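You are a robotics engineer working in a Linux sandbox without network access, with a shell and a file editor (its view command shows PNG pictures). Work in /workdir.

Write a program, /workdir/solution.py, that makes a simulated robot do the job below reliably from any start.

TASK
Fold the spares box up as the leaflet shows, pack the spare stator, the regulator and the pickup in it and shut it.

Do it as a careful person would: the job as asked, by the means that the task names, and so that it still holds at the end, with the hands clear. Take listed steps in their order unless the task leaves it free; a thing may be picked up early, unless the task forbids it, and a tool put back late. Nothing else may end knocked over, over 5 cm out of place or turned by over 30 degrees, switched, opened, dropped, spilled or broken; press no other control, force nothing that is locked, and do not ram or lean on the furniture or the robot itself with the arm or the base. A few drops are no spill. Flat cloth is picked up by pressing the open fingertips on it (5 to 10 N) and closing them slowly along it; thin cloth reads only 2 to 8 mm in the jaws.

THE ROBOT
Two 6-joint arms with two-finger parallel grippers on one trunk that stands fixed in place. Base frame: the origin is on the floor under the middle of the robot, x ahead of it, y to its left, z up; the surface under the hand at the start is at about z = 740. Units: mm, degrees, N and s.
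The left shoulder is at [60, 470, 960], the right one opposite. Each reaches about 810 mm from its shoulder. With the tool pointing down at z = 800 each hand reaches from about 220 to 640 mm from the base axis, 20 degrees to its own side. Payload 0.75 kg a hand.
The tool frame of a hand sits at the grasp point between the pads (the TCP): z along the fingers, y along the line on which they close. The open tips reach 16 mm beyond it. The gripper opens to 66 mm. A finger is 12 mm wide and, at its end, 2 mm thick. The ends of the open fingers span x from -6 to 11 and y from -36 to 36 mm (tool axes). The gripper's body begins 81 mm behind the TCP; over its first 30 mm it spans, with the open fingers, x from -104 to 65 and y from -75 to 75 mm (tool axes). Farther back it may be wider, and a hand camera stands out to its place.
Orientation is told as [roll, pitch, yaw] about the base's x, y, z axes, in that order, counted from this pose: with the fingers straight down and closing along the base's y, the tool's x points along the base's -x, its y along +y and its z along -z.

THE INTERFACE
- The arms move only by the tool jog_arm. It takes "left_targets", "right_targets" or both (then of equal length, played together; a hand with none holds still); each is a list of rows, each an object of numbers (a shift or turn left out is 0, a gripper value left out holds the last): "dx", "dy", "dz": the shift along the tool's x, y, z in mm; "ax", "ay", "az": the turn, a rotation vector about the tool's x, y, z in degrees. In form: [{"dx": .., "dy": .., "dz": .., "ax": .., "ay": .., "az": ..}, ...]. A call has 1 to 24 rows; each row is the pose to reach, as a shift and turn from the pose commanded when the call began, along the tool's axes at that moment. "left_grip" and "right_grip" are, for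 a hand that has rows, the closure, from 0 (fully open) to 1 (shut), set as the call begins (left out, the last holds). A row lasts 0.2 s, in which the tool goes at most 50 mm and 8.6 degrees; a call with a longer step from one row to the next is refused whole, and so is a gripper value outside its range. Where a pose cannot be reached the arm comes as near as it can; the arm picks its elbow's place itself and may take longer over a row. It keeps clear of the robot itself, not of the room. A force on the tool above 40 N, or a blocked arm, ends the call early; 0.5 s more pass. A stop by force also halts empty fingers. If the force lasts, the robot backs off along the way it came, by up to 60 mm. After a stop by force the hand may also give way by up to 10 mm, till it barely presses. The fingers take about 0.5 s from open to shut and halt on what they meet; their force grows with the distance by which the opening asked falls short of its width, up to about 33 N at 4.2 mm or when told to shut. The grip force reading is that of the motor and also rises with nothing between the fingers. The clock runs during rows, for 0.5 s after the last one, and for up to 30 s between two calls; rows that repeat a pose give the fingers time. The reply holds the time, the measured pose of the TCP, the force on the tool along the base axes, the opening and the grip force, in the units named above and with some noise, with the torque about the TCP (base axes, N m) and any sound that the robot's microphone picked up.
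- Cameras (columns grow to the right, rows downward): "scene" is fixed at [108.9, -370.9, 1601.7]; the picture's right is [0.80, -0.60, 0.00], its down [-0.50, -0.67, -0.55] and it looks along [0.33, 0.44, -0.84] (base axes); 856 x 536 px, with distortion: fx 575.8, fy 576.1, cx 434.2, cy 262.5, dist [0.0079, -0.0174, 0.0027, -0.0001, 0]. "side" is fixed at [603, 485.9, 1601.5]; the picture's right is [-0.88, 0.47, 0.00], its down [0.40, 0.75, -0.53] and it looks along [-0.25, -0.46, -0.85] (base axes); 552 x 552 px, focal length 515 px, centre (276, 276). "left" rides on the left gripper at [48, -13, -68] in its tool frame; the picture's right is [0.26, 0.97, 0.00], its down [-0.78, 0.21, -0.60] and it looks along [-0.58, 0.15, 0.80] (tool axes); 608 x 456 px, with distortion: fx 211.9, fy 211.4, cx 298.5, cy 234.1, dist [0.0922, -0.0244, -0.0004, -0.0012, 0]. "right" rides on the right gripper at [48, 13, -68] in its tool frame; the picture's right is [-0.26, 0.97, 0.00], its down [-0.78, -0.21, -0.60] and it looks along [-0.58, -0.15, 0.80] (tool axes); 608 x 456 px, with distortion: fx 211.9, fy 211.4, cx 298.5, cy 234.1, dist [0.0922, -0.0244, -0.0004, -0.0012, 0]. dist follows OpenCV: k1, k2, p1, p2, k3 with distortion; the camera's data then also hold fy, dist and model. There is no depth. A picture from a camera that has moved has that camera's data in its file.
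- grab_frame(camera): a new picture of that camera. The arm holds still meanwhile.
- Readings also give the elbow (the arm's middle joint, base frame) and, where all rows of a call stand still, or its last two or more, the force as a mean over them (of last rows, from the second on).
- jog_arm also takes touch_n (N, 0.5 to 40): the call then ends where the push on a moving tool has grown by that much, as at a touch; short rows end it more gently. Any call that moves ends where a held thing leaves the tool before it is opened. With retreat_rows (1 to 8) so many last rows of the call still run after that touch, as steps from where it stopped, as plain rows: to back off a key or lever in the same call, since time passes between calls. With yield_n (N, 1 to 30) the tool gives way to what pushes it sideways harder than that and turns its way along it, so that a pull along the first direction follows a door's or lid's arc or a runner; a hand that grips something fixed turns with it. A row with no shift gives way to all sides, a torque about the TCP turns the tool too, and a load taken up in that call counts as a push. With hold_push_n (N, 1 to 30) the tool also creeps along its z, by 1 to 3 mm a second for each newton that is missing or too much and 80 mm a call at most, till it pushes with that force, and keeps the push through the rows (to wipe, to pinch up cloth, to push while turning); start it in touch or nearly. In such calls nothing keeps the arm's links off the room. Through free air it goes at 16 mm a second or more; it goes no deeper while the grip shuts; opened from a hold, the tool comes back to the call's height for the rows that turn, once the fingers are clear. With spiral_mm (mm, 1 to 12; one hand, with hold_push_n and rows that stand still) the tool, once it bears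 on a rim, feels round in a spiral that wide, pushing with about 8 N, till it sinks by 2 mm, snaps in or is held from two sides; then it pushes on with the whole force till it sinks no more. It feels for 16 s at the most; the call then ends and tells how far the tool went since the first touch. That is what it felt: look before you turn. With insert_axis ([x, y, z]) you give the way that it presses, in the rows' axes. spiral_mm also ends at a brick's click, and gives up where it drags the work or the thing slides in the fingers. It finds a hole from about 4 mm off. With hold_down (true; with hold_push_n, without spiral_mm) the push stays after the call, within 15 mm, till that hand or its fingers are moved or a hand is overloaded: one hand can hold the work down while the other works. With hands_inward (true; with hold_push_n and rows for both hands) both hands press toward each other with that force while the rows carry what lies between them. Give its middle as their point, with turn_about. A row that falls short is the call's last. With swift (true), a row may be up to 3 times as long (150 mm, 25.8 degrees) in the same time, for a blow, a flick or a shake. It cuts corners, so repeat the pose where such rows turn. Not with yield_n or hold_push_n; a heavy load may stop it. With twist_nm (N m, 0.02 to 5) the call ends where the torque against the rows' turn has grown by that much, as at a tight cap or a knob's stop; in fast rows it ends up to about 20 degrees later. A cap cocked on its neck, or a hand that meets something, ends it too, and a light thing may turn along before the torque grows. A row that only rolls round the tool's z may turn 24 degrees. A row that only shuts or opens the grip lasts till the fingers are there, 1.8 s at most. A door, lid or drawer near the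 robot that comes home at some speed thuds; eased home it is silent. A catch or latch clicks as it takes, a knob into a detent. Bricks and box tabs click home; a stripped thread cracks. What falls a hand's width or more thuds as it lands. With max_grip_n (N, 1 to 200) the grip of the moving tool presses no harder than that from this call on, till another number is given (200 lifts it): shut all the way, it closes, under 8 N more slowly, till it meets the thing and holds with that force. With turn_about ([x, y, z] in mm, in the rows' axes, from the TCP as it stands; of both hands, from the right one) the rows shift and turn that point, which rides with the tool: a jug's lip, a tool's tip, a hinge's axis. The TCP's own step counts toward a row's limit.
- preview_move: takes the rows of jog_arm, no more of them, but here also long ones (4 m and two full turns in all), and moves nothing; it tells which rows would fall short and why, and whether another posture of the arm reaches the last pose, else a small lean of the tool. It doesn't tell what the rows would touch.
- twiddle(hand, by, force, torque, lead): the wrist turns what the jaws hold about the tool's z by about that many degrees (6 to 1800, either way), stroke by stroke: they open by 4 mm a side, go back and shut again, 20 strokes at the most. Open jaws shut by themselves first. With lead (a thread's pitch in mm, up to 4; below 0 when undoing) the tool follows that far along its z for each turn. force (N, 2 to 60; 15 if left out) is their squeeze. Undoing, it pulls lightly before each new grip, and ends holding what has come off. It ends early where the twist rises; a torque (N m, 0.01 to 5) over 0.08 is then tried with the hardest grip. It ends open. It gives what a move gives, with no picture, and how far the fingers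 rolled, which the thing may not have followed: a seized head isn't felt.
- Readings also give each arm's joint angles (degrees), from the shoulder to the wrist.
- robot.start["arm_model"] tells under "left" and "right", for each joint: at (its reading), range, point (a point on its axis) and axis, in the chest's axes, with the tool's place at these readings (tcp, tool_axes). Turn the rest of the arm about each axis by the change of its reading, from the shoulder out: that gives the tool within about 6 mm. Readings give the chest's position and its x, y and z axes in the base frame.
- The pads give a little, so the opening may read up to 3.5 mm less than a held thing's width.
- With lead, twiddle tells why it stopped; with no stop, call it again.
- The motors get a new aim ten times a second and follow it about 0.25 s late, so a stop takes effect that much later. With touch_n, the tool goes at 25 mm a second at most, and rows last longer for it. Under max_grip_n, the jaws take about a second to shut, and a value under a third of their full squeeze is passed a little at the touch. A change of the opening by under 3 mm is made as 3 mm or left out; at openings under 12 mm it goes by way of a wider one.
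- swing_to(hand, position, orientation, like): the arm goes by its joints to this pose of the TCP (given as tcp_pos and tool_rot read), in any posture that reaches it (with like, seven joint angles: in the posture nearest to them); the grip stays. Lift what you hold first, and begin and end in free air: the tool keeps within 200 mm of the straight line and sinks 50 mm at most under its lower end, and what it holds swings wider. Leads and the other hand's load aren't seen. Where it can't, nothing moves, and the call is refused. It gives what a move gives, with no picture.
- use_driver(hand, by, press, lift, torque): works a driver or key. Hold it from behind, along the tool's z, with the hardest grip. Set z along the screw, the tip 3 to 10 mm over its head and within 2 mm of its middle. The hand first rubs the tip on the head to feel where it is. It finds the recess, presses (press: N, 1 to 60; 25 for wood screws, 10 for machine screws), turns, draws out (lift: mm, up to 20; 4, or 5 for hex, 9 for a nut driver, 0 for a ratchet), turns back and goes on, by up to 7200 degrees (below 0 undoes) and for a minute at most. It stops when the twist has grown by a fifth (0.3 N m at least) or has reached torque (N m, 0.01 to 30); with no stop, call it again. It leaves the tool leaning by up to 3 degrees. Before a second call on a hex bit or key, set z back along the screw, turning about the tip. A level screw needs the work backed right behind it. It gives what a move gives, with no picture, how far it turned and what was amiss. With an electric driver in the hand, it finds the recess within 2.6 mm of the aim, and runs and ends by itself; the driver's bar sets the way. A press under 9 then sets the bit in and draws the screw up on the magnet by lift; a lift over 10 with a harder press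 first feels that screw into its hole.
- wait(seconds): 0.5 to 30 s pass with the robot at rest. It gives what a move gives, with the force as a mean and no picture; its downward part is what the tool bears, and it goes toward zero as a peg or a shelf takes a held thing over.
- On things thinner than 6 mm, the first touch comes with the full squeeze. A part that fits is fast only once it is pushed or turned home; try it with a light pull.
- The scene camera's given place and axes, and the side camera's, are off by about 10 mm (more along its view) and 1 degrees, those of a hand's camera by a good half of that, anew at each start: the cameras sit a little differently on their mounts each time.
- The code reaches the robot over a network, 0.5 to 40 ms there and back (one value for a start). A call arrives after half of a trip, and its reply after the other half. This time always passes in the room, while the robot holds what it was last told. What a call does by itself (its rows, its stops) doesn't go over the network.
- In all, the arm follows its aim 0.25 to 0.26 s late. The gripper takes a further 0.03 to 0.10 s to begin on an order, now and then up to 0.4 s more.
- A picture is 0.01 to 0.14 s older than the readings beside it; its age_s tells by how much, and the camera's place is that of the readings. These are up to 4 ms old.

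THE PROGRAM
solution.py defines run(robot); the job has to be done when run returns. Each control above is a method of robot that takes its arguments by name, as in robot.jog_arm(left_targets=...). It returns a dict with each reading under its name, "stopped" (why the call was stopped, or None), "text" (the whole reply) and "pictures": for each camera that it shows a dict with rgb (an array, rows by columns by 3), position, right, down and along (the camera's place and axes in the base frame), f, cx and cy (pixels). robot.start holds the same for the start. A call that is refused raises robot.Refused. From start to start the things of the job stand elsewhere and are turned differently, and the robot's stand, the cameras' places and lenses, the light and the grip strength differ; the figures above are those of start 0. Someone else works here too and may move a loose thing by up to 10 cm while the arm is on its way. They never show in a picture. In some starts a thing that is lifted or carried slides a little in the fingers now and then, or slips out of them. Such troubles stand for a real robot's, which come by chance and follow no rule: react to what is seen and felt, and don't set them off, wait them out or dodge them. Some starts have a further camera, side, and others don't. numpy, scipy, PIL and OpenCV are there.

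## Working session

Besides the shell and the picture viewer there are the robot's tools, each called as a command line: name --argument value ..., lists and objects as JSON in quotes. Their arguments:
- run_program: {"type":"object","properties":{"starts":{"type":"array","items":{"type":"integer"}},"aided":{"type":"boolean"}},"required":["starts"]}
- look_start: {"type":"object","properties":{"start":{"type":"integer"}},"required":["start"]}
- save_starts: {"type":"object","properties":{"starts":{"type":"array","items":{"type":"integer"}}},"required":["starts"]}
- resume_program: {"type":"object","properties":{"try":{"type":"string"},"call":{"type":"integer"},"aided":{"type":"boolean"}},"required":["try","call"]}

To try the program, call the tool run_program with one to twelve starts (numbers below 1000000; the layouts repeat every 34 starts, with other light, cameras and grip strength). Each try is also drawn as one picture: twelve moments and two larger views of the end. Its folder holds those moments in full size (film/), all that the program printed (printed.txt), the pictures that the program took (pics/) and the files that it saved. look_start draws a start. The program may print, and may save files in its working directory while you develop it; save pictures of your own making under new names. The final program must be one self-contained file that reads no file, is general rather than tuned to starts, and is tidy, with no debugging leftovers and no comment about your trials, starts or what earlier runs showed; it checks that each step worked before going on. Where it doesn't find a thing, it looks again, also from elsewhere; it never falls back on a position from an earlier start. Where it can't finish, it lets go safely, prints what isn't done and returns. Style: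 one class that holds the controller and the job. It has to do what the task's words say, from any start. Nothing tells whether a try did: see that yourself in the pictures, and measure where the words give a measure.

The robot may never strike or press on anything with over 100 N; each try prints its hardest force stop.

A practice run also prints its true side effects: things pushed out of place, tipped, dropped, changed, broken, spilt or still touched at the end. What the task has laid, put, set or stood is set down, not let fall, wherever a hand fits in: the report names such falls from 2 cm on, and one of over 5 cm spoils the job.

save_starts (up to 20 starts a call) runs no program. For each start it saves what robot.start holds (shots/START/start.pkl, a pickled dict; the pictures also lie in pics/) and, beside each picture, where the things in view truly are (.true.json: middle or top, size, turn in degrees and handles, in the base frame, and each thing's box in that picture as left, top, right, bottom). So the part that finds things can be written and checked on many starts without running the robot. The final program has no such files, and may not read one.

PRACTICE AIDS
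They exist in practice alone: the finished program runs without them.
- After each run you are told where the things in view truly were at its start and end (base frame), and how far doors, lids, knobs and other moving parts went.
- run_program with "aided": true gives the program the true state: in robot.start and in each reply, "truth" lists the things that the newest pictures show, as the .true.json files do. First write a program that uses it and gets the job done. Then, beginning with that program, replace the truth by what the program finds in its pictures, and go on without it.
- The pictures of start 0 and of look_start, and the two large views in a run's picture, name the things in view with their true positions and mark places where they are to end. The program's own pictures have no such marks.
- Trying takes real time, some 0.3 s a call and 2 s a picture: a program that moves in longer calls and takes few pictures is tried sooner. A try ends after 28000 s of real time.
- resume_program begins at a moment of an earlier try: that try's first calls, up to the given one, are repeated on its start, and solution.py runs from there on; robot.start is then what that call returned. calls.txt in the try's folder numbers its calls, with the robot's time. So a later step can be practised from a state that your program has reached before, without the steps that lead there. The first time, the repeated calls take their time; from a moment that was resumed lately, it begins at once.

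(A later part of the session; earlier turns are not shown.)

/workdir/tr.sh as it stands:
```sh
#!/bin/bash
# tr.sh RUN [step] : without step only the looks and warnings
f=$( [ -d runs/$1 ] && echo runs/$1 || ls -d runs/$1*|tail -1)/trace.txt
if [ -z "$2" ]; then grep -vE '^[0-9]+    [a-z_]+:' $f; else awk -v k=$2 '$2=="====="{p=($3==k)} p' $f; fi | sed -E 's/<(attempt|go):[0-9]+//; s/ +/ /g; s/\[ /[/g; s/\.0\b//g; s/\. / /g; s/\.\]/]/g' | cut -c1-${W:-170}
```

run_program --starts '[50,38,40,42,44,49,52,54]' --aided true

```text
start 50: the program ran to its end; ended at 1134 s after 809 calls; force stops 0; side effects: kit regulator is still touched; picture: runs/063_start50/film.png
truly, at the start (base frame, mm): spares box middle [468.0, 244.0, 741.0], turned 34.0 degrees; spare stator middle [524.0, -177.0, 753.0], turned 73.0 degrees; spares box inside top [467.0, 246.0, 743.0], turned 34.0 degrees; regulator middle [514.0, -58.0, 751.0], turned -66.0 degrees; pickup middle [307.0, -129.0, 750.0], turned 81.0 degrees; spares box left side middle [366.0, 176.0, 741.0], turned to 0.0 degrees (shut 90.0, open 0.0); spares box left back ear middle [310.0, 261.0, 741.0], turned to 0.0 degrees (shut 90.0, open 0.0); spares box back wall middle [411.0, 329.0, 741.0], turned to -0.0 degrees (shut 90.0, open 0.0); spares box left front ear middle [423.0, 91.0, 741.0], turned to -0.0 degrees (shut 90.0, open 0.0); spares box left lid wing middle [263.0, 351.0, 741.0], turned to 0.0 degrees (shut 90.0, open 0.0); spares box front wall middle [524.0, 159.0, 741.0], turned to -0.0 degrees (shut 90.0, open 0.0); spares box lid middle [357.0, 410.0, 741.0], turned to -0.0 degrees (shut 90.0, open 0.0); spares box wall top middle [540.0, 135.0, 741.0], turned to -0.0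 degrees (shut 90.0, open 0.0); spares box right side middle [569.0, 312.0, 741.0], turned to 0.0 degrees (shut 90.0, open 0.0); spares box right back ear middle [513.0, 396.0, 741.0], turned to 0.0 degrees (shut 90.0, open 0.0); spares box inner wall middle [556.0, 111.0, 741.0], turned to -0.0 degrees (shut 90.0, open 0.0)
truly, at the end (base frame, mm): spares box middle [386.0, -80.0, 741.0], turned 2.0 degrees; spare stator middle [348.0, -82.0, 756.0], turned 66.0 degrees; spares box inside top [386.0, -78.0, 743.0], turned 2.0 degrees; regulator middle [416.0, -258.0, 751.0], turned -78.0 degrees; pickup middle [305.0, -263.0, 750.0], turned 67.0 degrees; spares box front wall middle [390.0, -156.0, 767.0], turned to 89.5 degrees (shut 90.0, open 0.0); spares box wall top middle [389.0, -153.0, 793.0], turned to 80.2 degrees (shut 90.0, open 0.0); spares box inner wall middle [389.0, -149.0, 769.0], turned to 98.9 degrees (shut 90.0, open 0.0); spares box right side middle [483.0, -76.0, 767.0], turned to 89.7 degrees (shut 90.0, open 0.0); spares box left side middle [290.0, -84.0, 767.0], turned to 89.8 degrees (shut 90.0, open 0.0); spares box right back ear middle [451.0, -3.0, 767.0], turned to 89.1 degrees (shut 90.0, open 0.0); nozzle middle [460.0, -495.0, 764.0], turned 90.0 degrees; spares box lid flap middle [380.0, 56.0, 921.0], turned to 68.3 degrees (shut 90.0, open 0.0); spares box left back ear middle [315.0, -9.0, 767.0], turned to 88.9 degrees (shut 90.0, open 0.0); nozzle cap middle [376.0, -504.0, 757.0], turned 93.0 degrees; spares box lid middle [380.0, 56.0, 840.0], turned to 42.3 degrees (shut 90.0, open 0.0)
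truly, parts that move: spares box left side turns from 90 (shut) to 0 (open) degrees: 0 at the start, 0 to 161.7 on the way, 89.8 at the end; spares box left back ear turns from 90 (shut) to 0 (open) degrees: 0 at the start, -78.8 to 163.5 on the way, 88.9 at the end; spares box back wall turns from 90 (shut) to 0 (open) degrees: -0 at the start, -2.8 to 84.3 on the way, 34 at the end; spares box left front ear turns from 90 (shut) to 0 (open) degrees: -0 at the start, -78.9 to 162.7 on the way, 89.6 at the end; spares box left lid wing turns from 90 (shut) to 0 (open) degrees: 0 at the start, 0 to 168.1 on the way, 86.9 at the end; spares box front wall turns from 90 (shut) to 0 (open) degrees: -0 at the start, -2.1 to 90.6 on the way, 89.5 at the end; spares box lid turns from 90 (shut) to 0 (open) degrees: -0 at the start, -0.2 to 88.8 on the way, 42.3 at the end; spares box wall top turns from 90 (shut) to 0 (open) degrees: -0 at the start, -0.4 to 98.5 on the way, 80.2 at the end
Trying to turn the ears in: the right arm can't reach [244. -68. 846.].
Trying to pack the regulator: a finger came down on the regulator.
Trying to pack the regulator: a finger came down on the regulator.
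Trying to pack the regulator: a finger came down on the regulator.
Trying to pack the regulator: a finger came down on the regulator.
GAVE UP 17 enough 809

start 38: the program ran to its end; ended at 1285 s after 937 calls; force stops 1, the hardest at 40 N; side effects: none; picture: runs/063_start38/film.png
truly, at the start (base frame, mm): spares box middle [413.0, 64.0, 741.0], turned 14.0 degrees; spare stator middle [529.0, -360.0, 753.0], turned -163.0 degrees; spares box inside top [413.0, 65.0, 743.0], turned 14.0 degrees; regulator middle [338.0, -348.0, 751.0], turned -132.0 degrees; pickup middle [296.0, -166.0, 750.0], turned 2.0 degrees; spares box left side middle [295.0, 33.0, 741.0], turned to 0.0 degrees (shut 90.0, open 0.0); spares box left front ear middle [321.0, -66.0, 741.0], turned to -0.0 degrees (shut 90.0, open 0.0); spares box left back ear middle [270.0, 132.0, 741.0], turned to 0.0 degrees (shut 90.0, open 0.0); spares box front wall middle [439.0, -36.0, 741.0], turned to -0.0 degrees (shut 90.0, open 0.0); spares box back wall middle [388.0, 163.0, 741.0], turned to -0.0 degrees (shut 90.0, open 0.0); spares box wall top middle [446.0, -64.0, 741.0], turned to -0.0 degrees (shut 90.0, open 0.0); spares box inner wall middle [453.0, -91.0, 741.0], turned to -0.0 degrees (shut 90.0, open 0.0); spares box right side middle [532.0, 94.0, 741.0], turned to 0.0 degrees (shut 90.0, open 0.0); spares box left lid wing middle [255.0, 232.0, 741.0], turned to 0.0 degrees (shut 90.0, open 0.0); spares box lid middle [364.0, 257.0, 741.0], turned to 0.0 degrees (shut 90.0, open 0.0); spares box right front ear middle [557.0, -6.0, 741.0], turned to -0.0 degrees (shut 90.0, open 0.0)
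truly, at the end (base frame, mm): spares box middle [387.0, -100.0, 741.0], turned 1.0 degrees; spares box wall top middle [388.0, -174.0, 793.0], turned to 80.6 degrees (shut 90.0, open 0.0); spares box lid flap middle [388.0, -165.0, 779.0], turned to 89.5 degrees (shut 90.0, open 0.0); spares box front wall middle [388.0, -177.0, 767.0], turned to 89.5 degrees (shut 90.0, open 0.0); spares box inner wall middle [388.0, -170.0, 769.0], turned to 98.5 degrees (shut 90.0, open 0.0); spares box lid middle [387.0, -93.0, 796.0], turned to 89.7 degrees (shut 90.0, open 0.0); spares box left lid wing middle [294.0, -99.0, 777.0], turned to 87.9 degrees (shut 90.0, open 0.0); spares box left side middle [290.0, -102.0, 767.0], turned to 89.6 degrees (shut 90.0, open 0.0); spares box right lid wing middle [480.0, -95.0, 777.0], turned to 87.9 degrees (shut 90.0, open 0.0); spares box right side middle [484.0, -98.0, 767.0], turned to 89.8 degrees (shut 90.0, open 0.0); spares box back wall middle [385.0, -22.0, 767.0], turned to 87.3 degrees (shut 90.0, open 0.0); nozzle cap middle [376.0, -704.0, 757.0], turned 93.0 degrees; nozzle middle [460.0, -695.0, 764.0], turned 90.0 degrees
truly, parts that move: spares box left side turns from 90 (shut) to 0 (open) degrees: 0 at the start, 0 to 161 on the way, 89.6 at the end; spares box left front ear turns from 90 (shut) to 0 (open) degrees: -0 at the start, -78.3 to 163.7 on the way, 89.6 at the end; spares box left back ear turns from 90 (shut) to 0 (open) degrees: 0 at the start, -78.2 to 164.8 on the way, 89.4 at the end; spares box front wall turns from 90 (shut) to 0 (open) degrees: -0 at the start, -6.3 to 90.6 on the way, 89.5 at the end; spares box back wall turns from 90 (shut) to 0 (open) degrees: -0 at the start, -4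 to 90.5 on the way, 87.3 at the end; spares box wall top turns from 90 (shut) to 0 (open) degrees: -0 at the start, -0.4 to 98.5 on the way, 80.6 at the end; spares box inner wall turns from 90 (shut) to 0 (open) degrees: -0 at the start, -0 to 108.9 on the way, 98.5 at the end; spares box right side turns from 90 (shut) to 0 (open) degrees: 0 at the start, 0 to 161.2 on the way, 89.8 at the end
Trying to raise the near side: the side- doesn't stay up.
Trying to fold the lid's flap and wings: stopped in row 2 (right hand): the force on the tool passed its limit at 40 N (the readings are from after the stop); the commanded pose is now the measured one.
DONE 937

start 40: the program ran to its end; ended at 1068 s after 741 calls; force stops 0; side effects: none; picture: runs/063_start40/film.png
truly, at the start (base frame, mm): spares box middle [326.0, 153.0, 741.0], turned -13.0 degrees; spare stator middle [498.0, -229.0, 753.0], turned 180.0 degrees; spares box inside top [327.0, 155.0, 743.0], turned -13.0 degrees; regulator middle [517.0, -107.0, 751.0], turned -11.0 degrees; pickup middle [288.0, -97.0, 750.0], turned -65.0 degrees; spares box front wall middle [304.0, 54.0, 741.0], turned to -0.0 degrees (shut 90.0, open 0.0); spares box right side middle [446.0, 126.0, 741.0], turned to 0.0 degrees (shut 90.0, open 0.0); spares box wall top middle [297.0, 25.0, 741.0], turned to -0.0 degrees (shut 90.0, open 0.0); spares box back wall middle [349.0, 253.0, 741.0], turned to -0.0 degrees (shut 90.0, open 0.0); spares box right front ear middle [423.0, 26.0, 741.0], turned to -0.0 degrees (shut 90.0, open 0.0); spares box left side middle [207.0, 181.0, 741.0], turned to 0.0 degrees (shut 90.0, open 0.0); spares box inner wall middle [291.0, -2.0, 741.0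], turned to -0.0 degrees (shut 90.0, open 0.0); spares box left front ear middle [185.0, 81.0, 741.0], turned to -0.0 degrees (shut 90.0, open 0.0); spares box right back ear middle [468.0, 225.0, 741.0], turned to 0.0 degrees (shut 90.0, open 0.0); spares box left back ear middle [230.0, 280.0, 741.0], turned to 0.0 degrees (shut 90.0, open 0.0); spares box lid middle [371.0, 348.0, 741.0], turned to 0.0 degrees (shut 90.0, open 0.0)
truly, at the end (base frame, mm): spares box middle [396.0, -84.0, 741.0], turned 3.0 degrees; spares box inside top [396.0, -82.0, 743.0], turned 3.0 degrees; spares box wall top middle [400.0, -157.0, 793.0], turned to 80.6 degrees (shut 90.0, open 0.0); spares box front wall middle [400.0, -161.0, 767.0], turned to 89.5 degrees (shut 90.0, open 0.0); spares box lid flap middle [399.0, -149.0, 774.0], turned to 88.1 degrees (shut 90.0, open 0.0); spares box inner wall middle [399.0, -154.0, 769.0], turned to 98.5 degrees (shut 90.0, open 0.0); spares box lid middle [396.0, -77.0, 794.0], turned to 91.4 degrees (shut 90.0, open 0.0); spares box left lid wing middle [303.0, -84.0, 774.0], turned to 88.0 degrees (shut 90.0, open 0.0); spares box left side middle [300.0, -88.0, 767.0], turned to 89.9 degrees (shut 90.0, open 0.0); nozzle middle [410.0, -545.0, 764.0], turned 90.0 degrees; spares box right lid wing middle [489.0, -76.0, 774.0], turned to 88.0 degrees (shut 90.0, open 0.0); spares box right side middle [493.0, -80.0, 767.0], turned to 89.8 degrees (shut 90.0, open 0.0); nozzle cap middle [326.0, -554.0, 757.0], turned 93.0 degrees; leaflet middle [663.0, 272.0, 873.0], turned -89.0 degrees; nozzle cap middle [260.0, -554.0, 757.0], turned 90.0 degrees; spares box back wall middle [393.0, -6.0, 767.0], turned to 87.4 degrees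 (shut 90.0, open 0.0)
truly, parts that move: spares box front wall turns from 90 (shut) to 0 (open) degrees: -0 at the start, -2.6 to 90.6 on the way, 89.5 at the end; spares box right side turns from 90 (shut) to 0 (open) degrees: 0 at the start, 0 to 161.1 on the way, 89.8 at the end; spares box wall top turns from 90 (shut) to 0 (open) degrees: -0 at the start, -0.4 to 98 on the way, 80.6 at the end; spares box back wall turns from 90 (shut) to 0 (open) degrees: -0 at the start, -3.4 to 90.5 on the way, 87.4 at the end; spares box right front ear turns from 90 (shut) to 0 (open) degrees: -0 at the start, -78.3 to 161.4 on the way, 89.6 at the end; spares box left side turns from 90 (shut) to 0 (open) degrees: 0 at the start, 0 to 161.8 on the way, 89.9 at the end; spares box inner wall turns from 90 (shut) to 0 (open) degrees: -0 at the start, -0 to 106.2 on the way, 98.5 at the end; spares box left front ear turns from 90 (shut) to 0 (open) degrees: -0 at the start, -78.9 to 163.6 on the way, 89.6 at the end
DONE 741

start 42: the program ran to its end; ended at 1196 s after 848 calls; force stops 0; side effects: none; picture: runs/063_start42/film.png
truly, at the start (base frame, mm): spares box middle [368.0, 165.0, 741.0], turned 15.0 degrees; spare stator middle [314.0, -234.0, 753.0], turned 27.0 degrees; spares box inside top [368.0, 166.0, 743.0], turned 15.0 degrees; regulator middle [380.0, -119.0, 751.0], turned -2.0 degrees; pickup middle [293.0, -90.0, 750.0], turned 114.0 degrees; spares box front wall middle [394.0, 66.0, 741.0], turned to -0.0 degrees (shut 90.0, open 0.0); spares box left side middle [250.0, 134.0, 741.0], turned to 0.0 degrees (shut 90.0, open 0.0); spares box wall top middle [401.0, 38.0, 741.0], turned to -0.0 degrees (shut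 90.0, open 0.0); spares box left front ear middle [276.0, 35.0, 741.0], turned to -0.0 degrees (shut 90.0, open 0.0); spares box inner wall middle [409.0, 10.0, 741.0], turned to -0.0 degrees (shut 90.0, open 0.0); spares box back wall middle [342.0, 264.0, 741.0], turned to -0.0 degrees (shut 90.0, open 0.0); spares box left back ear middle [224.0, 232.0, 741.0], turned to 0.0 degrees (shut 90.0, open 0.0); spares box right side middle [486.0, 196.0, 741.0], turned to 0.0 degrees (shut 90.0, open 0.0); spares box right front ear middle [512.0, 97.0, 741.0], turned to -0.0 degrees (shut 90.0, open 0.0); spares box right back ear middle [460.0, 294.0, 741.0], turned to 0.0 degrees (shut 90.0, open 0.0); spares box lid middle [317.0, 357.0, 741.0], turned to 0.0 degrees (shut 90.0, open 0.0)
truly, at the end (base frame, mm): spares box middle [392.0, -85.0, 741.0], turned 1.0 degrees; spares box inside top [392.0, -83.0, 743.0], turned 1.0 degrees; spares box wall top middle [394.0, -159.0, 793.0], turned to 80.1 degrees (shut 90.0, open 0.0); spares box front wall middle [394.0, -162.0, 767.0], turned to 89.5 degrees (shut 90.0, open 0.0); spares box lid flap middle [394.0, -150.0, 776.0], turned to 88.5 degrees (shut 90.0, open 0.0); spares box inner wall middle [394.0, -155.0, 769.0], turned to 99.0 degrees (shut 90.0, open 0.0); spares box lid middle [392.0, -78.0, 795.0], turned to 90.9 degrees (shut 90.0, open 0.0); spares box left lid wing middle [300.0, -84.0, 775.0], turned to 88.0 degrees (shut 90.0, open 0.0); spares box left side middle [296.0, -87.0, 767.0], turned to 89.8 degrees (shut 90.0, open 0.0); spares box right lid wing middle [485.0, -79.0, 775.0], turned to 88.0 degrees (shut 90.0, open 0.0); spares box right side middle [489.0, -83.0, 767.0], turned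 to 89.8 degrees (shut 90.0, open 0.0); spares box back wall middle [391.0, -7.0, 767.0], turned to 87.4 degrees (shut 90.0, open 0.0); nozzle middle [410.0, -595.0, 764.0], turned 90.0 degrees; nozzle cap middle [326.0, -604.0, 757.0], turned 93.0 degrees; nozzle cap middle [260.0, -604.0, 757.0], turned 90.0 degrees; primer bottle middle [495.0, -625.0, 785.0], turned -90.0 degrees
truly, parts that move: spares box front wall turns from 90 (shut) to 0 (open) degrees: -0 at the start, -2.6 to 90.6 on the way, 89.5 at the end; spares box left side turns from 90 (shut) to 0 (open) degrees: 0 at the start, 0 to 161.4 on the way, 89.8 at the end; spares box wall top turns from 90 (shut) to 0 (open) degrees: -0 at the start, -0.6 to 98.5 on the way, 80.1 at the end; spares box left front ear turns from 90 (shut) to 0 (open) degrees: -0 at the start, -78.8 to 163.7 on the way, 89.6 at the end; spares box inner wall turns from 90 (shut) to 0 (open) degrees: -0 at the start, -0 to 108.1 on the way, 99 at the end; spares box back wall turns from 90 (shut) to 0 (open) degrees: -0 at the start, -3.6 to 90.5 on the way, 87.4 at the end; spares box left back ear turns from 90 (shut) to 0 (open) degrees: 0 at the start, -78.9 to 163.1 on the way, 89.4 at the end; spares box right side turns from 90 (shut) to 0 (open) degrees: 0 at the start, 0 to 160.8 on the way, 89.8 at the end
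Trying to move the regulator out of the way: a finger came down on the regulator.
Trying to move the regulator out of the way: the regulator isn't where it was.
DONE 848

start 44: the program ran to its end; ended at 1052 s after 714 calls; force stops 0; side effects: none; picture: runs/063_start44/film.png
truly, at the start (base frame, mm): spares box middle [402.0, 144.0, 741.0], turned -1.0 degrees; spare stator middle [562.0, -126.0, 753.0], turned 50.0 degrees; spares box inside top [402.0, 146.0, 743.0], turned -1.0 degrees; regulator middle [425.0, -99.0, 751.0], turned 68.0 degrees; pickup middle [337.0, -192.0, 750.0], turned 164.0 degrees; spares box inner wall middle [399.0, -16.0, 741.0], turned to -0.0 degrees (shut 90.0, open 0.0); spares box wall top middle [400.0, 13.0, 741.0], turned to -0.0 degrees (shut 90.0, open 0.0); spares box left front ear middle [278.0, 44.0, 741.0], turned to -0.0 degrees (shut 90.0, open 0.0); spares box front wall middle [400.0, 42.0, 741.0], turned to -0.0 degrees (shut 90.0, open 0.0); spares box left side middle [280.0, 146.0, 741.0], turned to 0.0 degrees (shut 90.0, open 0.0); spares box right front ear middle [522.0, 39.0, 741.0], turned to -0.0 degrees (shut 90.0, open 0.0); spares box left back ear middle [282.0, 248.0, 741.0], turned to 0.0 degrees (shut 90.0, open 0.0); spares box back wall middle [404.0, 246.0, 741.0], turned to -0.0 degrees (shut 90.0, open 0.0); spares box right side middle [524.0, 142.0, 741.0], turned to 0.0 degrees (shut 90.0, open 0.0); spares box left lid wing middle [294.0, 348.0, 741.0], turned to 0.0 degrees (shut 90.0, open 0.0); spares box lid middle [406.0, 343.0, 741.0], turned to 0.0 degrees (shut 90.0, open 0.0)
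truly, at the end (base frame, mm): spares box middle [391.0, -87.0, 741.0], turned 1.0 degrees; spares box inside top [391.0, -85.0, 743.0], turned 1.0 degrees; spares box wall top middle [392.0, -160.0, 793.0], turned to 80.5 degrees (shut 90.0, open 0.0); spares box front wall middle [392.0, -164.0, 767.0], turned to 89.5 degrees (shut 90.0, open 0.0); spares box inner wall middle [392.0, -156.0, 769.0], turned to 98.6 degrees (shut 90.0, open 0.0); spares box lid flap middle [392.0, -152.0, 772.0], turned to 87.4 degrees (shut 90.0, open 0.0); spares box lid middle [391.0, -80.0, 793.0], turned to 92.3 degrees (shut 90.0, open 0.0); spares box left lid wing middle [299.0, -84.0, 773.0], turned to 88.0 degrees (shut 90.0, open 0.0); spares box left side middle [295.0, -88.0, 767.0], turned to 89.9 degrees (shut 90.0, open 0.0); spares box right lid wing middle [484.0, -81.0, 773.0], turned to 88.0 degrees (shut 90.0, open 0.0); spares box right side middle [488.0, -85.0, 767.0], turned to 89.8 degrees (shut 90.0, open 0.0); nozzle cap middle [376.0, -554.0, 757.0], turned 93.0 degrees; nozzle cap middle [310.0, -554.0, 757.0], turned 90.0 degrees; nozzle middle [460.0, -545.0, 764.0], turned 90.0 degrees; spares box back wall middle [390.0, -9.0, 767.0], turned to 87.5 degrees (shut 90.0, open 0.0); nozzle middle [460.0, -595.0, 764.0], turned 90.0 degrees
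truly, parts that move: spares box inner wall turns from 90 (shut) to 0 (open) degrees: -0 at the start, -0 to 110.1 on the way, 98.6 at the end; spares box wall top turns from 90 (shut) to 0 (open) degrees: -0 at the start, -0.6 to 98 on the way, 80.5 at the end; spares box left front ear turns from 90 (shut) to 0 (open) degrees: -0 at the start, -78.9 to 162.9 on the way, 89.6 at the end; spares box front wall turns from 90 (shut) to 0 (open) degrees: -0 at the start, -1.5 to 90.6 on the way, 89.5 at the end; spares box left side turns from 90 (shut) to 0 (open) degrees: 0 at the start, 0 to 161.7 on the way, 89.9 at the end; spares box right front ear turns from 90 (shut) to 0 (open) degrees: -0 at the start, -78.9 to 163.6 on the way, 89.6 at the end; spares box left back ear turns from 90 (shut) to 0 (open) degrees: 0 at the start, -78.9 to 163.5 on the way, 89.5 at the end; spares box back wall turns from 90 (shut) to 0 (open) degrees: -0 at the start, -2.7 to 90.5 on the way, 87.5 at the end
DONE 714

start 49: the program ran to its end; ended at 1029 s after 722 calls; force stops 1, the hardest at 40 N; side effects: none; picture: runs/063_start49/film.png
truly, at the start (base frame, mm): spares box middle [323.0, 100.0, 741.0], turned 10.0 degrees; spare stator middle [551.0, -97.0, 753.0], turned 8.0 degrees; spares box inside top [323.0, 102.0, 743.0], turned 10.0 degrees; regulator middle [356.0, -341.0, 751.0], turned -118.0 degrees; pickup middle [475.0, -257.0, 750.0], turned -32.0 degrees; spares box front wall middle [341.0, -1.0, 741.0], turned to -0.0 degrees (shut 90.0, open 0.0); spares box wall top middle [346.0, -29.0, 741.0], turned to -0.0 degrees (shut 90.0, open 0.0); spares box inner wall middle [351.0, -57.0, 741.0], turned to -0.0 degrees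 (shut 90.0, open 0.0); spares box right side middle [444.0, 122.0, 741.0], turned to 0.0 degrees (shut 90.0, open 0.0); spares box right front ear middle [461.0, 21.0, 741.0], turned to -0.0 degrees (shut 90.0, open 0.0); spares box left side middle [203.0, 79.0, 741.0], turned to 0.0 degrees (shut 90.0, open 0.0); spares box left front ear middle [221.0, -22.0, 741.0], turned to -0.0 degrees (shut 90.0, open 0.0); spares box back wall middle [305.0, 201.0, 741.0], turned to -0.0 degrees (shut 90.0, open 0.0); spares box right back ear middle [426.0, 222.0, 741.0], turned to 0.0 degrees (shut 90.0, open 0.0); spares box left back ear middle [185.0, 179.0, 741.0], turned to 0.0 degrees (shut 90.0, open 0.0); leaflet middle [615.0, 226.0, 873.0], turned -90.0 degrees
truly, at the end (base frame, mm): spares box middle [398.0, -88.0, 741.0], turned 1.0 degrees; spares box inside top [398.0, -86.0, 743.0], turned 1.0 degrees; spares box wall top middle [399.0, -161.0, 793.0], turned to 79.6 degrees (shut 90.0, open 0.0); spares box front wall middle [399.0, -165.0, 767.0], turned to 89.5 degrees (shut 90.0, open 0.0); spares box lid flap middle [399.0, -153.0, 773.0], turned to 87.7 degrees (shut 90.0, open 0.0); spares box inner wall middle [399.0, -158.0, 769.0], turned to 99.5 degrees (shut 90.0, open 0.0); spares box lid middle [398.0, -81.0, 793.0], turned to 92.0 degrees (shut 90.0, open 0.0); spares box left lid wing middle [306.0, -85.0, 774.0], turned to 88.0 degrees (shut 90.0, open 0.0); spares box left side middle [302.0, -89.0, 767.0], turned to 89.9 degrees (shut 90.0, open 0.0); leaflet middle [621.0, 227.0, 873.0], turned -90.0 degrees; spares box right lid wing middle [491.0, -83.0, 774.0], turned to 88.0 degrees (shut 90.0, open 0.0); spares box right side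 middle [495.0, -87.0, 767.0], turned to 89.7 degrees (shut 90.0, open 0.0); spares box back wall middle [398.0, -10.0, 767.0], turned to 87.5 degrees (shut 90.0, open 0.0); nozzle middle [360.0, -645.0, 764.0], turned 90.0 degrees; nozzle cap middle [276.0, -654.0, 757.0], turned 93.0 degrees; primer bottle middle [445.0, -675.0, 785.0], turned -90.0 degrees
truly, parts that move: spares box front wall turns from 90 (shut) to 0 (open) degrees: -0 at the start, -2.8 to 90.6 on the way, 89.5 at the end; spares box wall top turns from 90 (shut) to 0 (open) degrees: -0 at the start, -0.5 to 98.5 on the way, 79.6 at the end; spares box inner wall turns from 90 (shut) to 0 (open) degrees: -0 at the start, -0 to 111.2 on the way, 99.5 at the end; spares box right side turns from 90 (shut) to 0 (open) degrees: 0 at the start, 0 to 161.1 on the way, 89.7 at the end; spares box right front ear turns from 90 (shut) to 0 (open) degrees: -0 at the start, -78.4 to 162.9 on the way, 89.6 at the end; spares box left side turns from 90 (shut) to 0 (open) degrees: 0 at the start, 0 to 161.7 on the way, 89.9 at the end; spares box left front ear turns from 90 (shut) to 0 (open) degrees: -0 at the start, -78.9 to 162.8 on the way, 89.6 at the end; spares box back wall turns from 90 (shut) to 0 (open) degrees: -0 at the start, -2.9 to 90.5 on the way, 87.5 at the end
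Trying to turn the ears in: stopped in row 1 (left hand): the force on the tool passed its limit at 40 N (the readings are from after the stop); the commanded pose is now the measured one.
DONE 722

start 52: the program ran to its end; ended at 824 s after 539 calls; force stops 2, the hardest at 46 N; side effects: kit box is still touched; kit box inner is still touched; picture: runs/063_start52/film.png
truly, at the start (base frame, mm): spares box middle [335.0, 206.0, 741.0], turned 10.0 degrees; spare stator middle [503.0, -89.0, 753.0], turned 176.0 degrees; spares box inside top [335.0, 208.0, 743.0], turned 10.0 degrees; regulator middle [291.0, -180.0, 751.0], turned 9.0 degrees; pickup middle [439.0, 3.0, 750.0], turned 49.0 degrees; spares box right side middle [455.0, 226.0, 741.0], turned to 0.0 degrees (shut 90.0, open 0.0); spares box front wall middle [352.0, 105.0, 741.0], turned to -0.0 degrees (shut 90.0, open 0.0); spares box back wall middle [318.0, 307.0, 741.0], turned to -0.0 degrees (shut 90.0, open 0.0); spares box wall top middle [357.0, 77.0, 741.0], turned to -0.0 degrees (shut 90.0, open 0.0); spares box right front ear middle [472.0, 125.0, 741.0], turned to -0.0 degrees (shut 90.0, open 0.0); spares box right back ear middle [438.0, 327.0, 741.0], turned to 0.0 degrees (shut 90.0, open 0.0); spares box inner wall middle [361.0, 49.0, 741.0], turned to -0.0 degrees (shut 90.0, open 0.0); spares box left side middle [214.0, 186.0, 741.0], turned to 0.0 degrees (shut 90.0, open 0.0); spares box left front ear middle [231.0, 85.0, 741.0], turned to -0.0 degrees (shut 90.0, open 0.0); spares box left back ear middle [198.0, 286.0, 741.0], turned to 0.0 degrees (shut 90.0, open 0.0); spares box lid middle [302.0, 403.0, 741.0], turned to 0.0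 degrees (shut 90.0, open 0.0)
truly, at the end (base frame, mm): spares box middle [388.0, 51.0, 741.0], turned 4.0 degrees; spare stator middle [507.0, -271.0, 753.0], turned 153.0 degrees; spares box inside top [388.0, 53.0, 743.0], turned 4.0 degrees; regulator middle [295.0, -262.0, 751.0], turned -1.0 degrees; pickup middle [401.0, -250.0, 750.0], turned 30.0 degrees; spares box inner wall middle [394.0, -28.0, 790.0], turned to 2.2 degrees (shut 90.0, open 0.0); spares box wall top middle [395.0, -55.0, 781.0], turned to 110.3 degrees (shut 90.0, open 0.0); spares box back wall middle [382.0, 153.0, 742.0], turned to 0.1 degrees (shut 90.0, open 0.0); spares box front wall middle [394.0, -42.0, 761.0], turned to 49.3 degrees (shut 90.0, open 0.0); spares box right back ear middle [451.0, 129.0, 767.0], turned to 89.0 degrees (shut 90.0, open 0.0); spares box left back ear middle [316.0, 118.0, 766.0], turned to 93.2 degrees (shut 90.0, open 0.0); spares box left front ear middle [327.0, -27.0, 767.0], turned to 88.5 degrees (shut 90.0, open 0.0); spares box right front ear middle [460.0, -18.0, 767.0], turned to 89.9 degrees (shut 90.0, open 0.0); spares box right side middle [484.0, 57.0, 767.0], turned to 90.5 degrees (shut 90.0, open 0.0); spares box left side middle [293.0, 45.0, 767.0], turned to 91.0 degrees (shut 90.0, open 0.0); spares box lid middle [376.0, 250.0, 742.0], turned to -0.1 degrees (shut 90.0, open 0.0)
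truly, parts that move: spares box right side turns from 90 (shut) to 0 (open) degrees: 0 at the start, 0 to 161.2 on the way, 90.5 at the end; spares box front wall turns from 90 (shut) to 0 (open) degrees: -0 at the start, -4.4 to 90.6 on the way, 49.3 at the end; spares box back wall turns from 90 (shut) to 0 (open) degrees: -0 at the start, -2.8 to 0.9 on the way, 0.1 at the end; spares box wall top turns from 90 (shut) to 0 (open) degrees: -0 at the start, -0.4 to 117.7 on the way, 110.3 at the end; spares box right front ear turns from 90 (shut) to 0 (open) degrees: -0 at the start, -78.7 to 163 on the way, 89.9 at the end; spares box right back ear turns from 90 (shut) to 0 (open) degrees: 0 at the start, -78.7 to 163.3 on the way, 89 at the end; spares box inner wall turns from 90 (shut) to 0 (open) degrees: -0 at the start, -5.7 to 17.9 on the way, 2.2 at the end; spares box left side turns from 90 (shut) to 0 (open) degrees: 0 at the start, 0 to 161.8 on the way, 91 at the end
Trying to move the stator out of the way: stopped in row 4 (right hand): the held thing left the tool; the commanded pose is now the measured one.
Trying to roll the front wall over and lock it: the inner wall doesn't pass the ears.
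Trying to roll the front wall over and lock it: the inner wall doesn't pass the ears.
Trying to roll the front wall over and lock it: stopped in row 5 (right hand): the force on the tool passed its limit at 46 N (the readings are from after the stop); the commanded pose is now the measured one.
Trying to roll the front wall over and lock it: stopped in row 2 (right hand): the force on the tool passed its limit at 42 N (the readings are from after the stop); the commanded pose is now the measured one.
GAVE UP 11 enough 539

start 54: the program ran to its end; ended at 1145 s after 799 calls; force stops 0; side effects: none; picture: runs/063_start54/film.png
truly, at the start (base frame, mm): spares box middle [498.0, 254.0, 741.0], turned 22.0 degrees; spare stator middle [562.0, -245.0, 753.0], turned 39.0 degrees; spares box inside top [498.0, 255.0, 743.0], turned 22.0 degrees; regulator middle [419.0, -214.0, 751.0], turned 35.0 degrees; pickup middle [443.0, -17.0, 750.0], turned -108.0 degrees; spares box back wall middle [459.0, 348.0, 741.0], turned to -0.0 degrees (shut 90.0, open 0.0); spares box left back ear middle [347.0, 301.0, 741.0], turned to 0.0 degrees (shut 90.0, open 0.0); spares box left side middle [385.0, 207.0, 741.0], turned to 0.0 degrees (shut 90.0, open 0.0); spares box lid middle [423.0, 438.0, 741.0], turned to 0.0 degrees (shut 90.0, open 0.0); spares box right back ear middle [573.0, 394.0, 741.0], turned to 0.0 degrees (shut 90.0, open 0.0); spares box right side middle [611.0, 300.0, 741.0], turned to 0.0 degrees (shut 90.0, open 0.0); spares box left lid wing middle [318.0, 398.0, 741.0], turned to 0.0 degrees (shut 90.0, open 0.0); spares box front wall middle [537.0, 159.0, 741.0], turned to -0.0 degrees (shut 90.0, open 0.0);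 spares box right lid wing middle [525.0, 483.0, 741.0], turned to 0.0 degrees (shut 90.0, open 0.0); spares box wall top middle [548.0, 132.0, 741.0], turned to -0.0 degrees (shut 90.0, open 0.0); spares box left front ear middle [424.0, 112.0, 741.0], turned to -0.0 degrees (shut 90.0, open 0.0)
truly, at the end (base frame, mm): spares box middle [394.0, -83.0, 741.0], turned 1.0 degrees; spares box inside top [394.0, -81.0, 743.0], turned 1.0 degrees; spares box wall top middle [395.0, -156.0, 793.0], turned to 79.1 degrees (shut 90.0, open 0.0); spares box front wall middle [395.0, -159.0, 767.0], turned to 89.6 degrees (shut 90.0, open 0.0); spares box inner wall middle [395.0, -152.0, 769.0], turned to 100.0 degrees (shut 90.0, open 0.0); spares box lid flap middle [395.0, -148.0, 772.0], turned to 87.3 degrees (shut 90.0, open 0.0); spares box lid middle [394.0, -76.0, 793.0], turned to 92.4 degrees (shut 90.0, open 0.0); spares box left lid wing middle [301.0, -80.0, 773.0], turned to 88.1 degrees (shut 90.0, open 0.0); spares box left side middle [297.0, -84.0, 767.0], turned to 90.0 degrees (shut 90.0, open 0.0); spares box right lid wing middle [486.0, -77.0, 773.0], turned to 88.6 degrees (shut 90.0, open 0.0); spares box right side middle [490.0, -81.0, 767.0], turned to 89.9 degrees (shut 90.0, open 0.0); nozzle cap middle [360.0, -554.0, 757.0], turned 90.0 degrees; nozzle cap middle [426.0, -554.0, 757.0], turned 93.0 degrees; spares box back wall middle [393.0, -5.0, 767.0], turned to 87.5 degrees (shut 90.0, open 0.0); nozzle middle [510.0, -545.0, 764.0], turned 90.0 degrees; nozzle middle [510.0, -595.0, 764.0], turned 90.0 degrees
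truly, parts that move: spares box back wall turns from 90 (shut) to 0 (open) degrees: -0 at the start, -3.2 to 90.5 on the way, 87.5 at the end; spares box left back ear turns from 90 (shut) to 0 (open) degrees: 0 at the start, -78.8 to 163.9 on the way, 89.5 at the end; spares box left side turns from 90 (shut) to 0 (open) degrees: 0 at the start, 0 to 161.8 on the way, 90 at the end; spares box lid turns from 90 (shut) to 0 (open) degrees: 0 at the start, -0.3 to 92.6 on the way, 92.4 at the end; spares box right back ear turns from 90 (shut) to 0 (open) degrees: 0 at the start, -78.8 to 163.4 on the way, 89.5 at the end; spares box right side turns from 90 (shut) to 0 (open) degrees: 0 at the start, 0 to 161.3 on the way, 89.9 at the end; spares box left lid wing turns from 90 (shut) to 0 (open) degrees: 0 at the start, 0 to 171.3 on the way, 88.1 at the end; spares box front wall turns from 90 (shut) to 0 (open) degrees: -0 at the start, -2.4 to 90.6 on the way, 89.6 at the end
DONE 799
```

```bash
cd /workdir; W=140 ./tr.sh 063_start50 17 | grep -E " P | pick|>>" | head -16; W=140 ./tr.sh 063_start42 | grep -B3 ">>" | head -12;  W=130 ./tr.sh 063_start52 11 | sed 's/<fold_front:[0-9]*//' | head -48
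```

```text
759 P regulator 0.67 [412 -256] err 3,6,-1 tilt 0
761 pick:1305<pack:1368 r tip [16.3 -173.9 21.2] miss [-1.6 -0.2 -15.2] F [-10 -6 32] w 66.1
>> Trying to pack the regulator: a finger came down on the regulator.
774 P regulator 0.68 [414 -255] err 3,5,0 tilt 0
777 pick:1305<pack:1368 r tip [18.4 -173.9 21.6] miss [-2.4 -1.4 -15.6] F [-7 -3 30] w 66.1
>> Trying to pack the regulator: a finger came down on the regulator.
790 P regulator 0.66 [418 -253] err 4,6,0 tilt 0
794 pick:1305<pack:1368 r tip [22.1 -173.1 21.7] miss [-2.5 -0.8 -15.7] F [-8 -3 28] w 66.1
>> Trying to pack the regulator: a finger came down on the regulator.
807 P regulator 0.66 [419 -252] err 3,7,0 tilt 0
809 pick:1305<pack:1368 r tip [22.8 -172.5 21.6] miss [-2 -0.3 -15.6] F [-7 -4 27] w 66.1
>> Trying to pack the regulator: a finger came down on the regulator.
>> GAVE UP 17 enough 809
41 ===== 2 move the stator out of the way ('stator',) 81.4 08:30
41 ===== 3 move the regulator out of the way ('regulator',) 81.4 08:30
45 P regulator 0.64 [381 -119] err -6,2,0 tilt 0
>> Trying to move the regulator out of the way: a finger came down on the regulator.
--
56 L search:889<relocate:912 4 929 0.88 [368.7 166.3 15 ] [368, 165] 15 
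56 L search:889<relocate:912 4 931 0.88 [368.9 166.6 15.1] [368, 165] 15 
60 P regulator 0.36 [421 -131] err -16,1,-1 tilt 0
>> Trying to move the regulator out of the way: the regulator isn't where it was.
--
801 ===== 19 shut the box () 1102.4 23:55
813 L close_lid:1404<shut:1573 2 88 0.52 [394.7 -80.5 1.8] [393, -82] 1 
381 ===== 11 roll the front wall over and lock it () 575.2 16:00
388 L hold:946 2 339 0.78 [381.2 23.2 -2 ] [375, 25] -2 
389 touch_down:920<hold:947 l tip [-0.2 51.9 13.8] miss [0.2 2.2 -1.8] F [-2 1 1] w 0
390 touch_down:923<hold:947 l tip [0.2 54.6 3.5] miss [-0.3 -0.5 0.5] F [-1 2 5] w 0
391 touch_down:923<hold:947 l tip [1.1 53.9 3.2] miss [-1.1 0.1 -3.2] F [-4 4 11] w 0
392 bear:933<hold:948 l tip [1 53.9 3.2] miss [0 0 -0] F [-0 -2 15] w 0
393 bear:933 l tip [1.1 54.1 3.2] miss [-0.1 -0.2 0 ] F [1 -1 26] w 0
398 L start_flap:1000 2 73 0.46 [382.1 21.7 -1.9] [376, 24] -2 
399 touch_down:920<start_flap:1001 r tip [1.1 -155.7 11.9] miss [-1.2 0.1 1.4] F [-2 -2 2] w 65.8
401 touch_down:923<start_flap:1001 r tip [-1.8 -157.4 4.4] miss [1.7 1.8 0.9] F [-1 -2 7] w 65.8
402 start_flap:1006 r tip [-5.8 -149.1 4.8] miss [5.7 -1.4 -0.1] F [-3 -18 8] w 66.1
403 start_flap:1010 r tip [-5.6 -148.9 4.8] miss [5.5 -1.6 -0.1] F [-2 -15 4] w 66.1
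405 start_flap:1013 r tip [-10.6 -96.3 89.2] miss [10.5 -4.9 7.1] F [-2 -7 1] w 66.1
406 start_flap:1015 r tip [0.3 -155.8 99 ] miss [-0.4 0.2 -1 ] F [3 3 -0] w 65.8
410 L fold_front:1515 4 540 0.61 [382 23.8 -2 ] [376, 26] -2 front=17/18 top=2/-0
411 bear:933 l tip [-0.6 56 3.2] miss [0.7 -0.7 -0 ] F [4 -6 10] w 0
415 roll_front:1154 r tip [-0.2 -192 17.4] miss [0.2 -0 0.3] F [-3 -1 2] w 0
416 roll_front:1155 r tip [-1.1 -173.6 20.2] miss [1.1 -2.4 -2.4] F [-3 -6 2] w 0
417 roll_front:1158 r tip [-1.6 -77.9 83.7] miss [1.6 -1.1 -1.6] F [-2 -5 1] w 0
418 roll_front:1160 r tip [-2.6 -90.3 72.9] miss [2.6 -4.1 -3.7] F [1 -1 2] w 39.9
419 arc:1164<roll_front:1168 r tip [-1.2 -70.5 66.1] miss [1.2 -1.1 -1.3] F [-3 -8 3] w 39.5
420 arc:1164<roll_front:1170 r tip [-0.6 -63.5 58.1] miss [0.6 -2 -4.5] F [-1 -1 7] w 40.6
421 arc:1164<roll_front:1171 r tip [-0.3 -64.4 38.4] miss [0.3 -1.9 -5.1] F [-1 1 11] w 40.6
422 arc:1164<roll_front:1174 r tip [-0.1 -74.5 62.2] miss [0 1.5 0.4] F [2 2 -1] w 39.9
423 arc:1164<roll_front:1170 r tip [-0.1 -71.5 53 ] miss [0 3 0.6] F [-1 -4 4] w 40.2
424 arc:1164<roll_front:1171 r tip [0.7 -69.6 43.2] miss [-0.7 0.2 -9.8] F [-4 -6 16] w 40.2
425 arc:1164<roll_front:1174 r tip [0.6 -77.3 62.1] miss [-0.6 1.3 0.4] F [2 2 -1] w 39.9
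426 arc:1164<roll_front:1170 r tip [0.6 -75.4 53 ] miss [-0.6 3.9 0.6] F [-1 -3 4] w 40.2
427 arc:1164<roll_front:1171 r tip [1.2 -72.8 44 ] miss [-1.2 0.5 -10.7] F [-4 -7 18] w 40.2
428 arc:1164<roll_front:1174 r tip [0.9 -81.8 62.1] miss [-0.9 2.8 0.4] F [3 2 -2] w 39.9
429 arc:1164<roll_front:1170 r tip [1.2 -67.8 52 ] miss [-1.2 4.3 1.7] F [-3 -4 3] w 40.2
430 arc:1164<roll_front:1171 r tip [2.1 -66.3 42.3] miss [-2.1 1.9 -8.9] F [-4 -7 17] w 40.2
431 arc:1164<roll_front:1174 r tip [0.8 -72.8 63.4] miss [-0.8 1.9 -0.9] F [2 2 -1] w 39.9
>> Trying to roll the front wall over and lock it: the inner wall doesn't pass the ears.
431 LETGO None
432 let_go:1599<let_go:1736 r tip [0.6 -105.3 120.4] miss [0.3 1 0.1] F [3 3 -2] w 39.9
435 let_go:1599<let_go:1736 l tip [0.1 88.6 61.4] miss [-1.5 -1.4 1.4] F [3 -2 -2] w 0
442 L search:889<relocate:912 4 711 0.78 [380.8 30.5 -1.7] [375, 32] -1 front=53/49 top=-7/52 inner=64/5
442 L search:889<relocate:912 4 706 0.79 [380.7 30.4 -1.7] [375, 32] -1 front=52/49 top=2/52 inner=56/5
447 L hold:946 2 285 0.62 [380.9 30.6 -1.6] [375, 32] -1 
448 touch_down:920<hold:947 l tip [-0.3 54.4 11.5] miss [0.3 -0.3 0.5] F [-3 2 2] w 0
449 touch_down:923<hold:947 l tip [1.6 53.1 3.6] miss [-1.6 1 0.4] F [-0 1 4] w 0
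450 touch_down:923<hold:947 l tip [2 52.6 3.4] miss [-2 1.5 -3.4] F [-3 3 10] w 0
451 bear:933<hold:948 l tip [1.9 53.4 3.4] miss [0.1 -0.7 -0.1] F [2 -4 9] w 0
452 bear:933 l tip [1.8 54.2 3.5] miss [0.1 -0.8 -0.1] F [1 -6 10] w 0
455 roll_front:1154 r tip [-0.9 -111.1 76.3] miss [0.9 1.6 0.8] F [-2 -3 0] w 0
456 roll_front:1155 r tip [-4.1 -88.4 79.9] miss [4.1 -5.2 -2.7] F [-2 -3 1] w 0
457 roll_front:1158 r tip [-3.6 -74.3 84.1] miss [3.5 -4.7 -2.1] F [-3 -4 2] w 0
```

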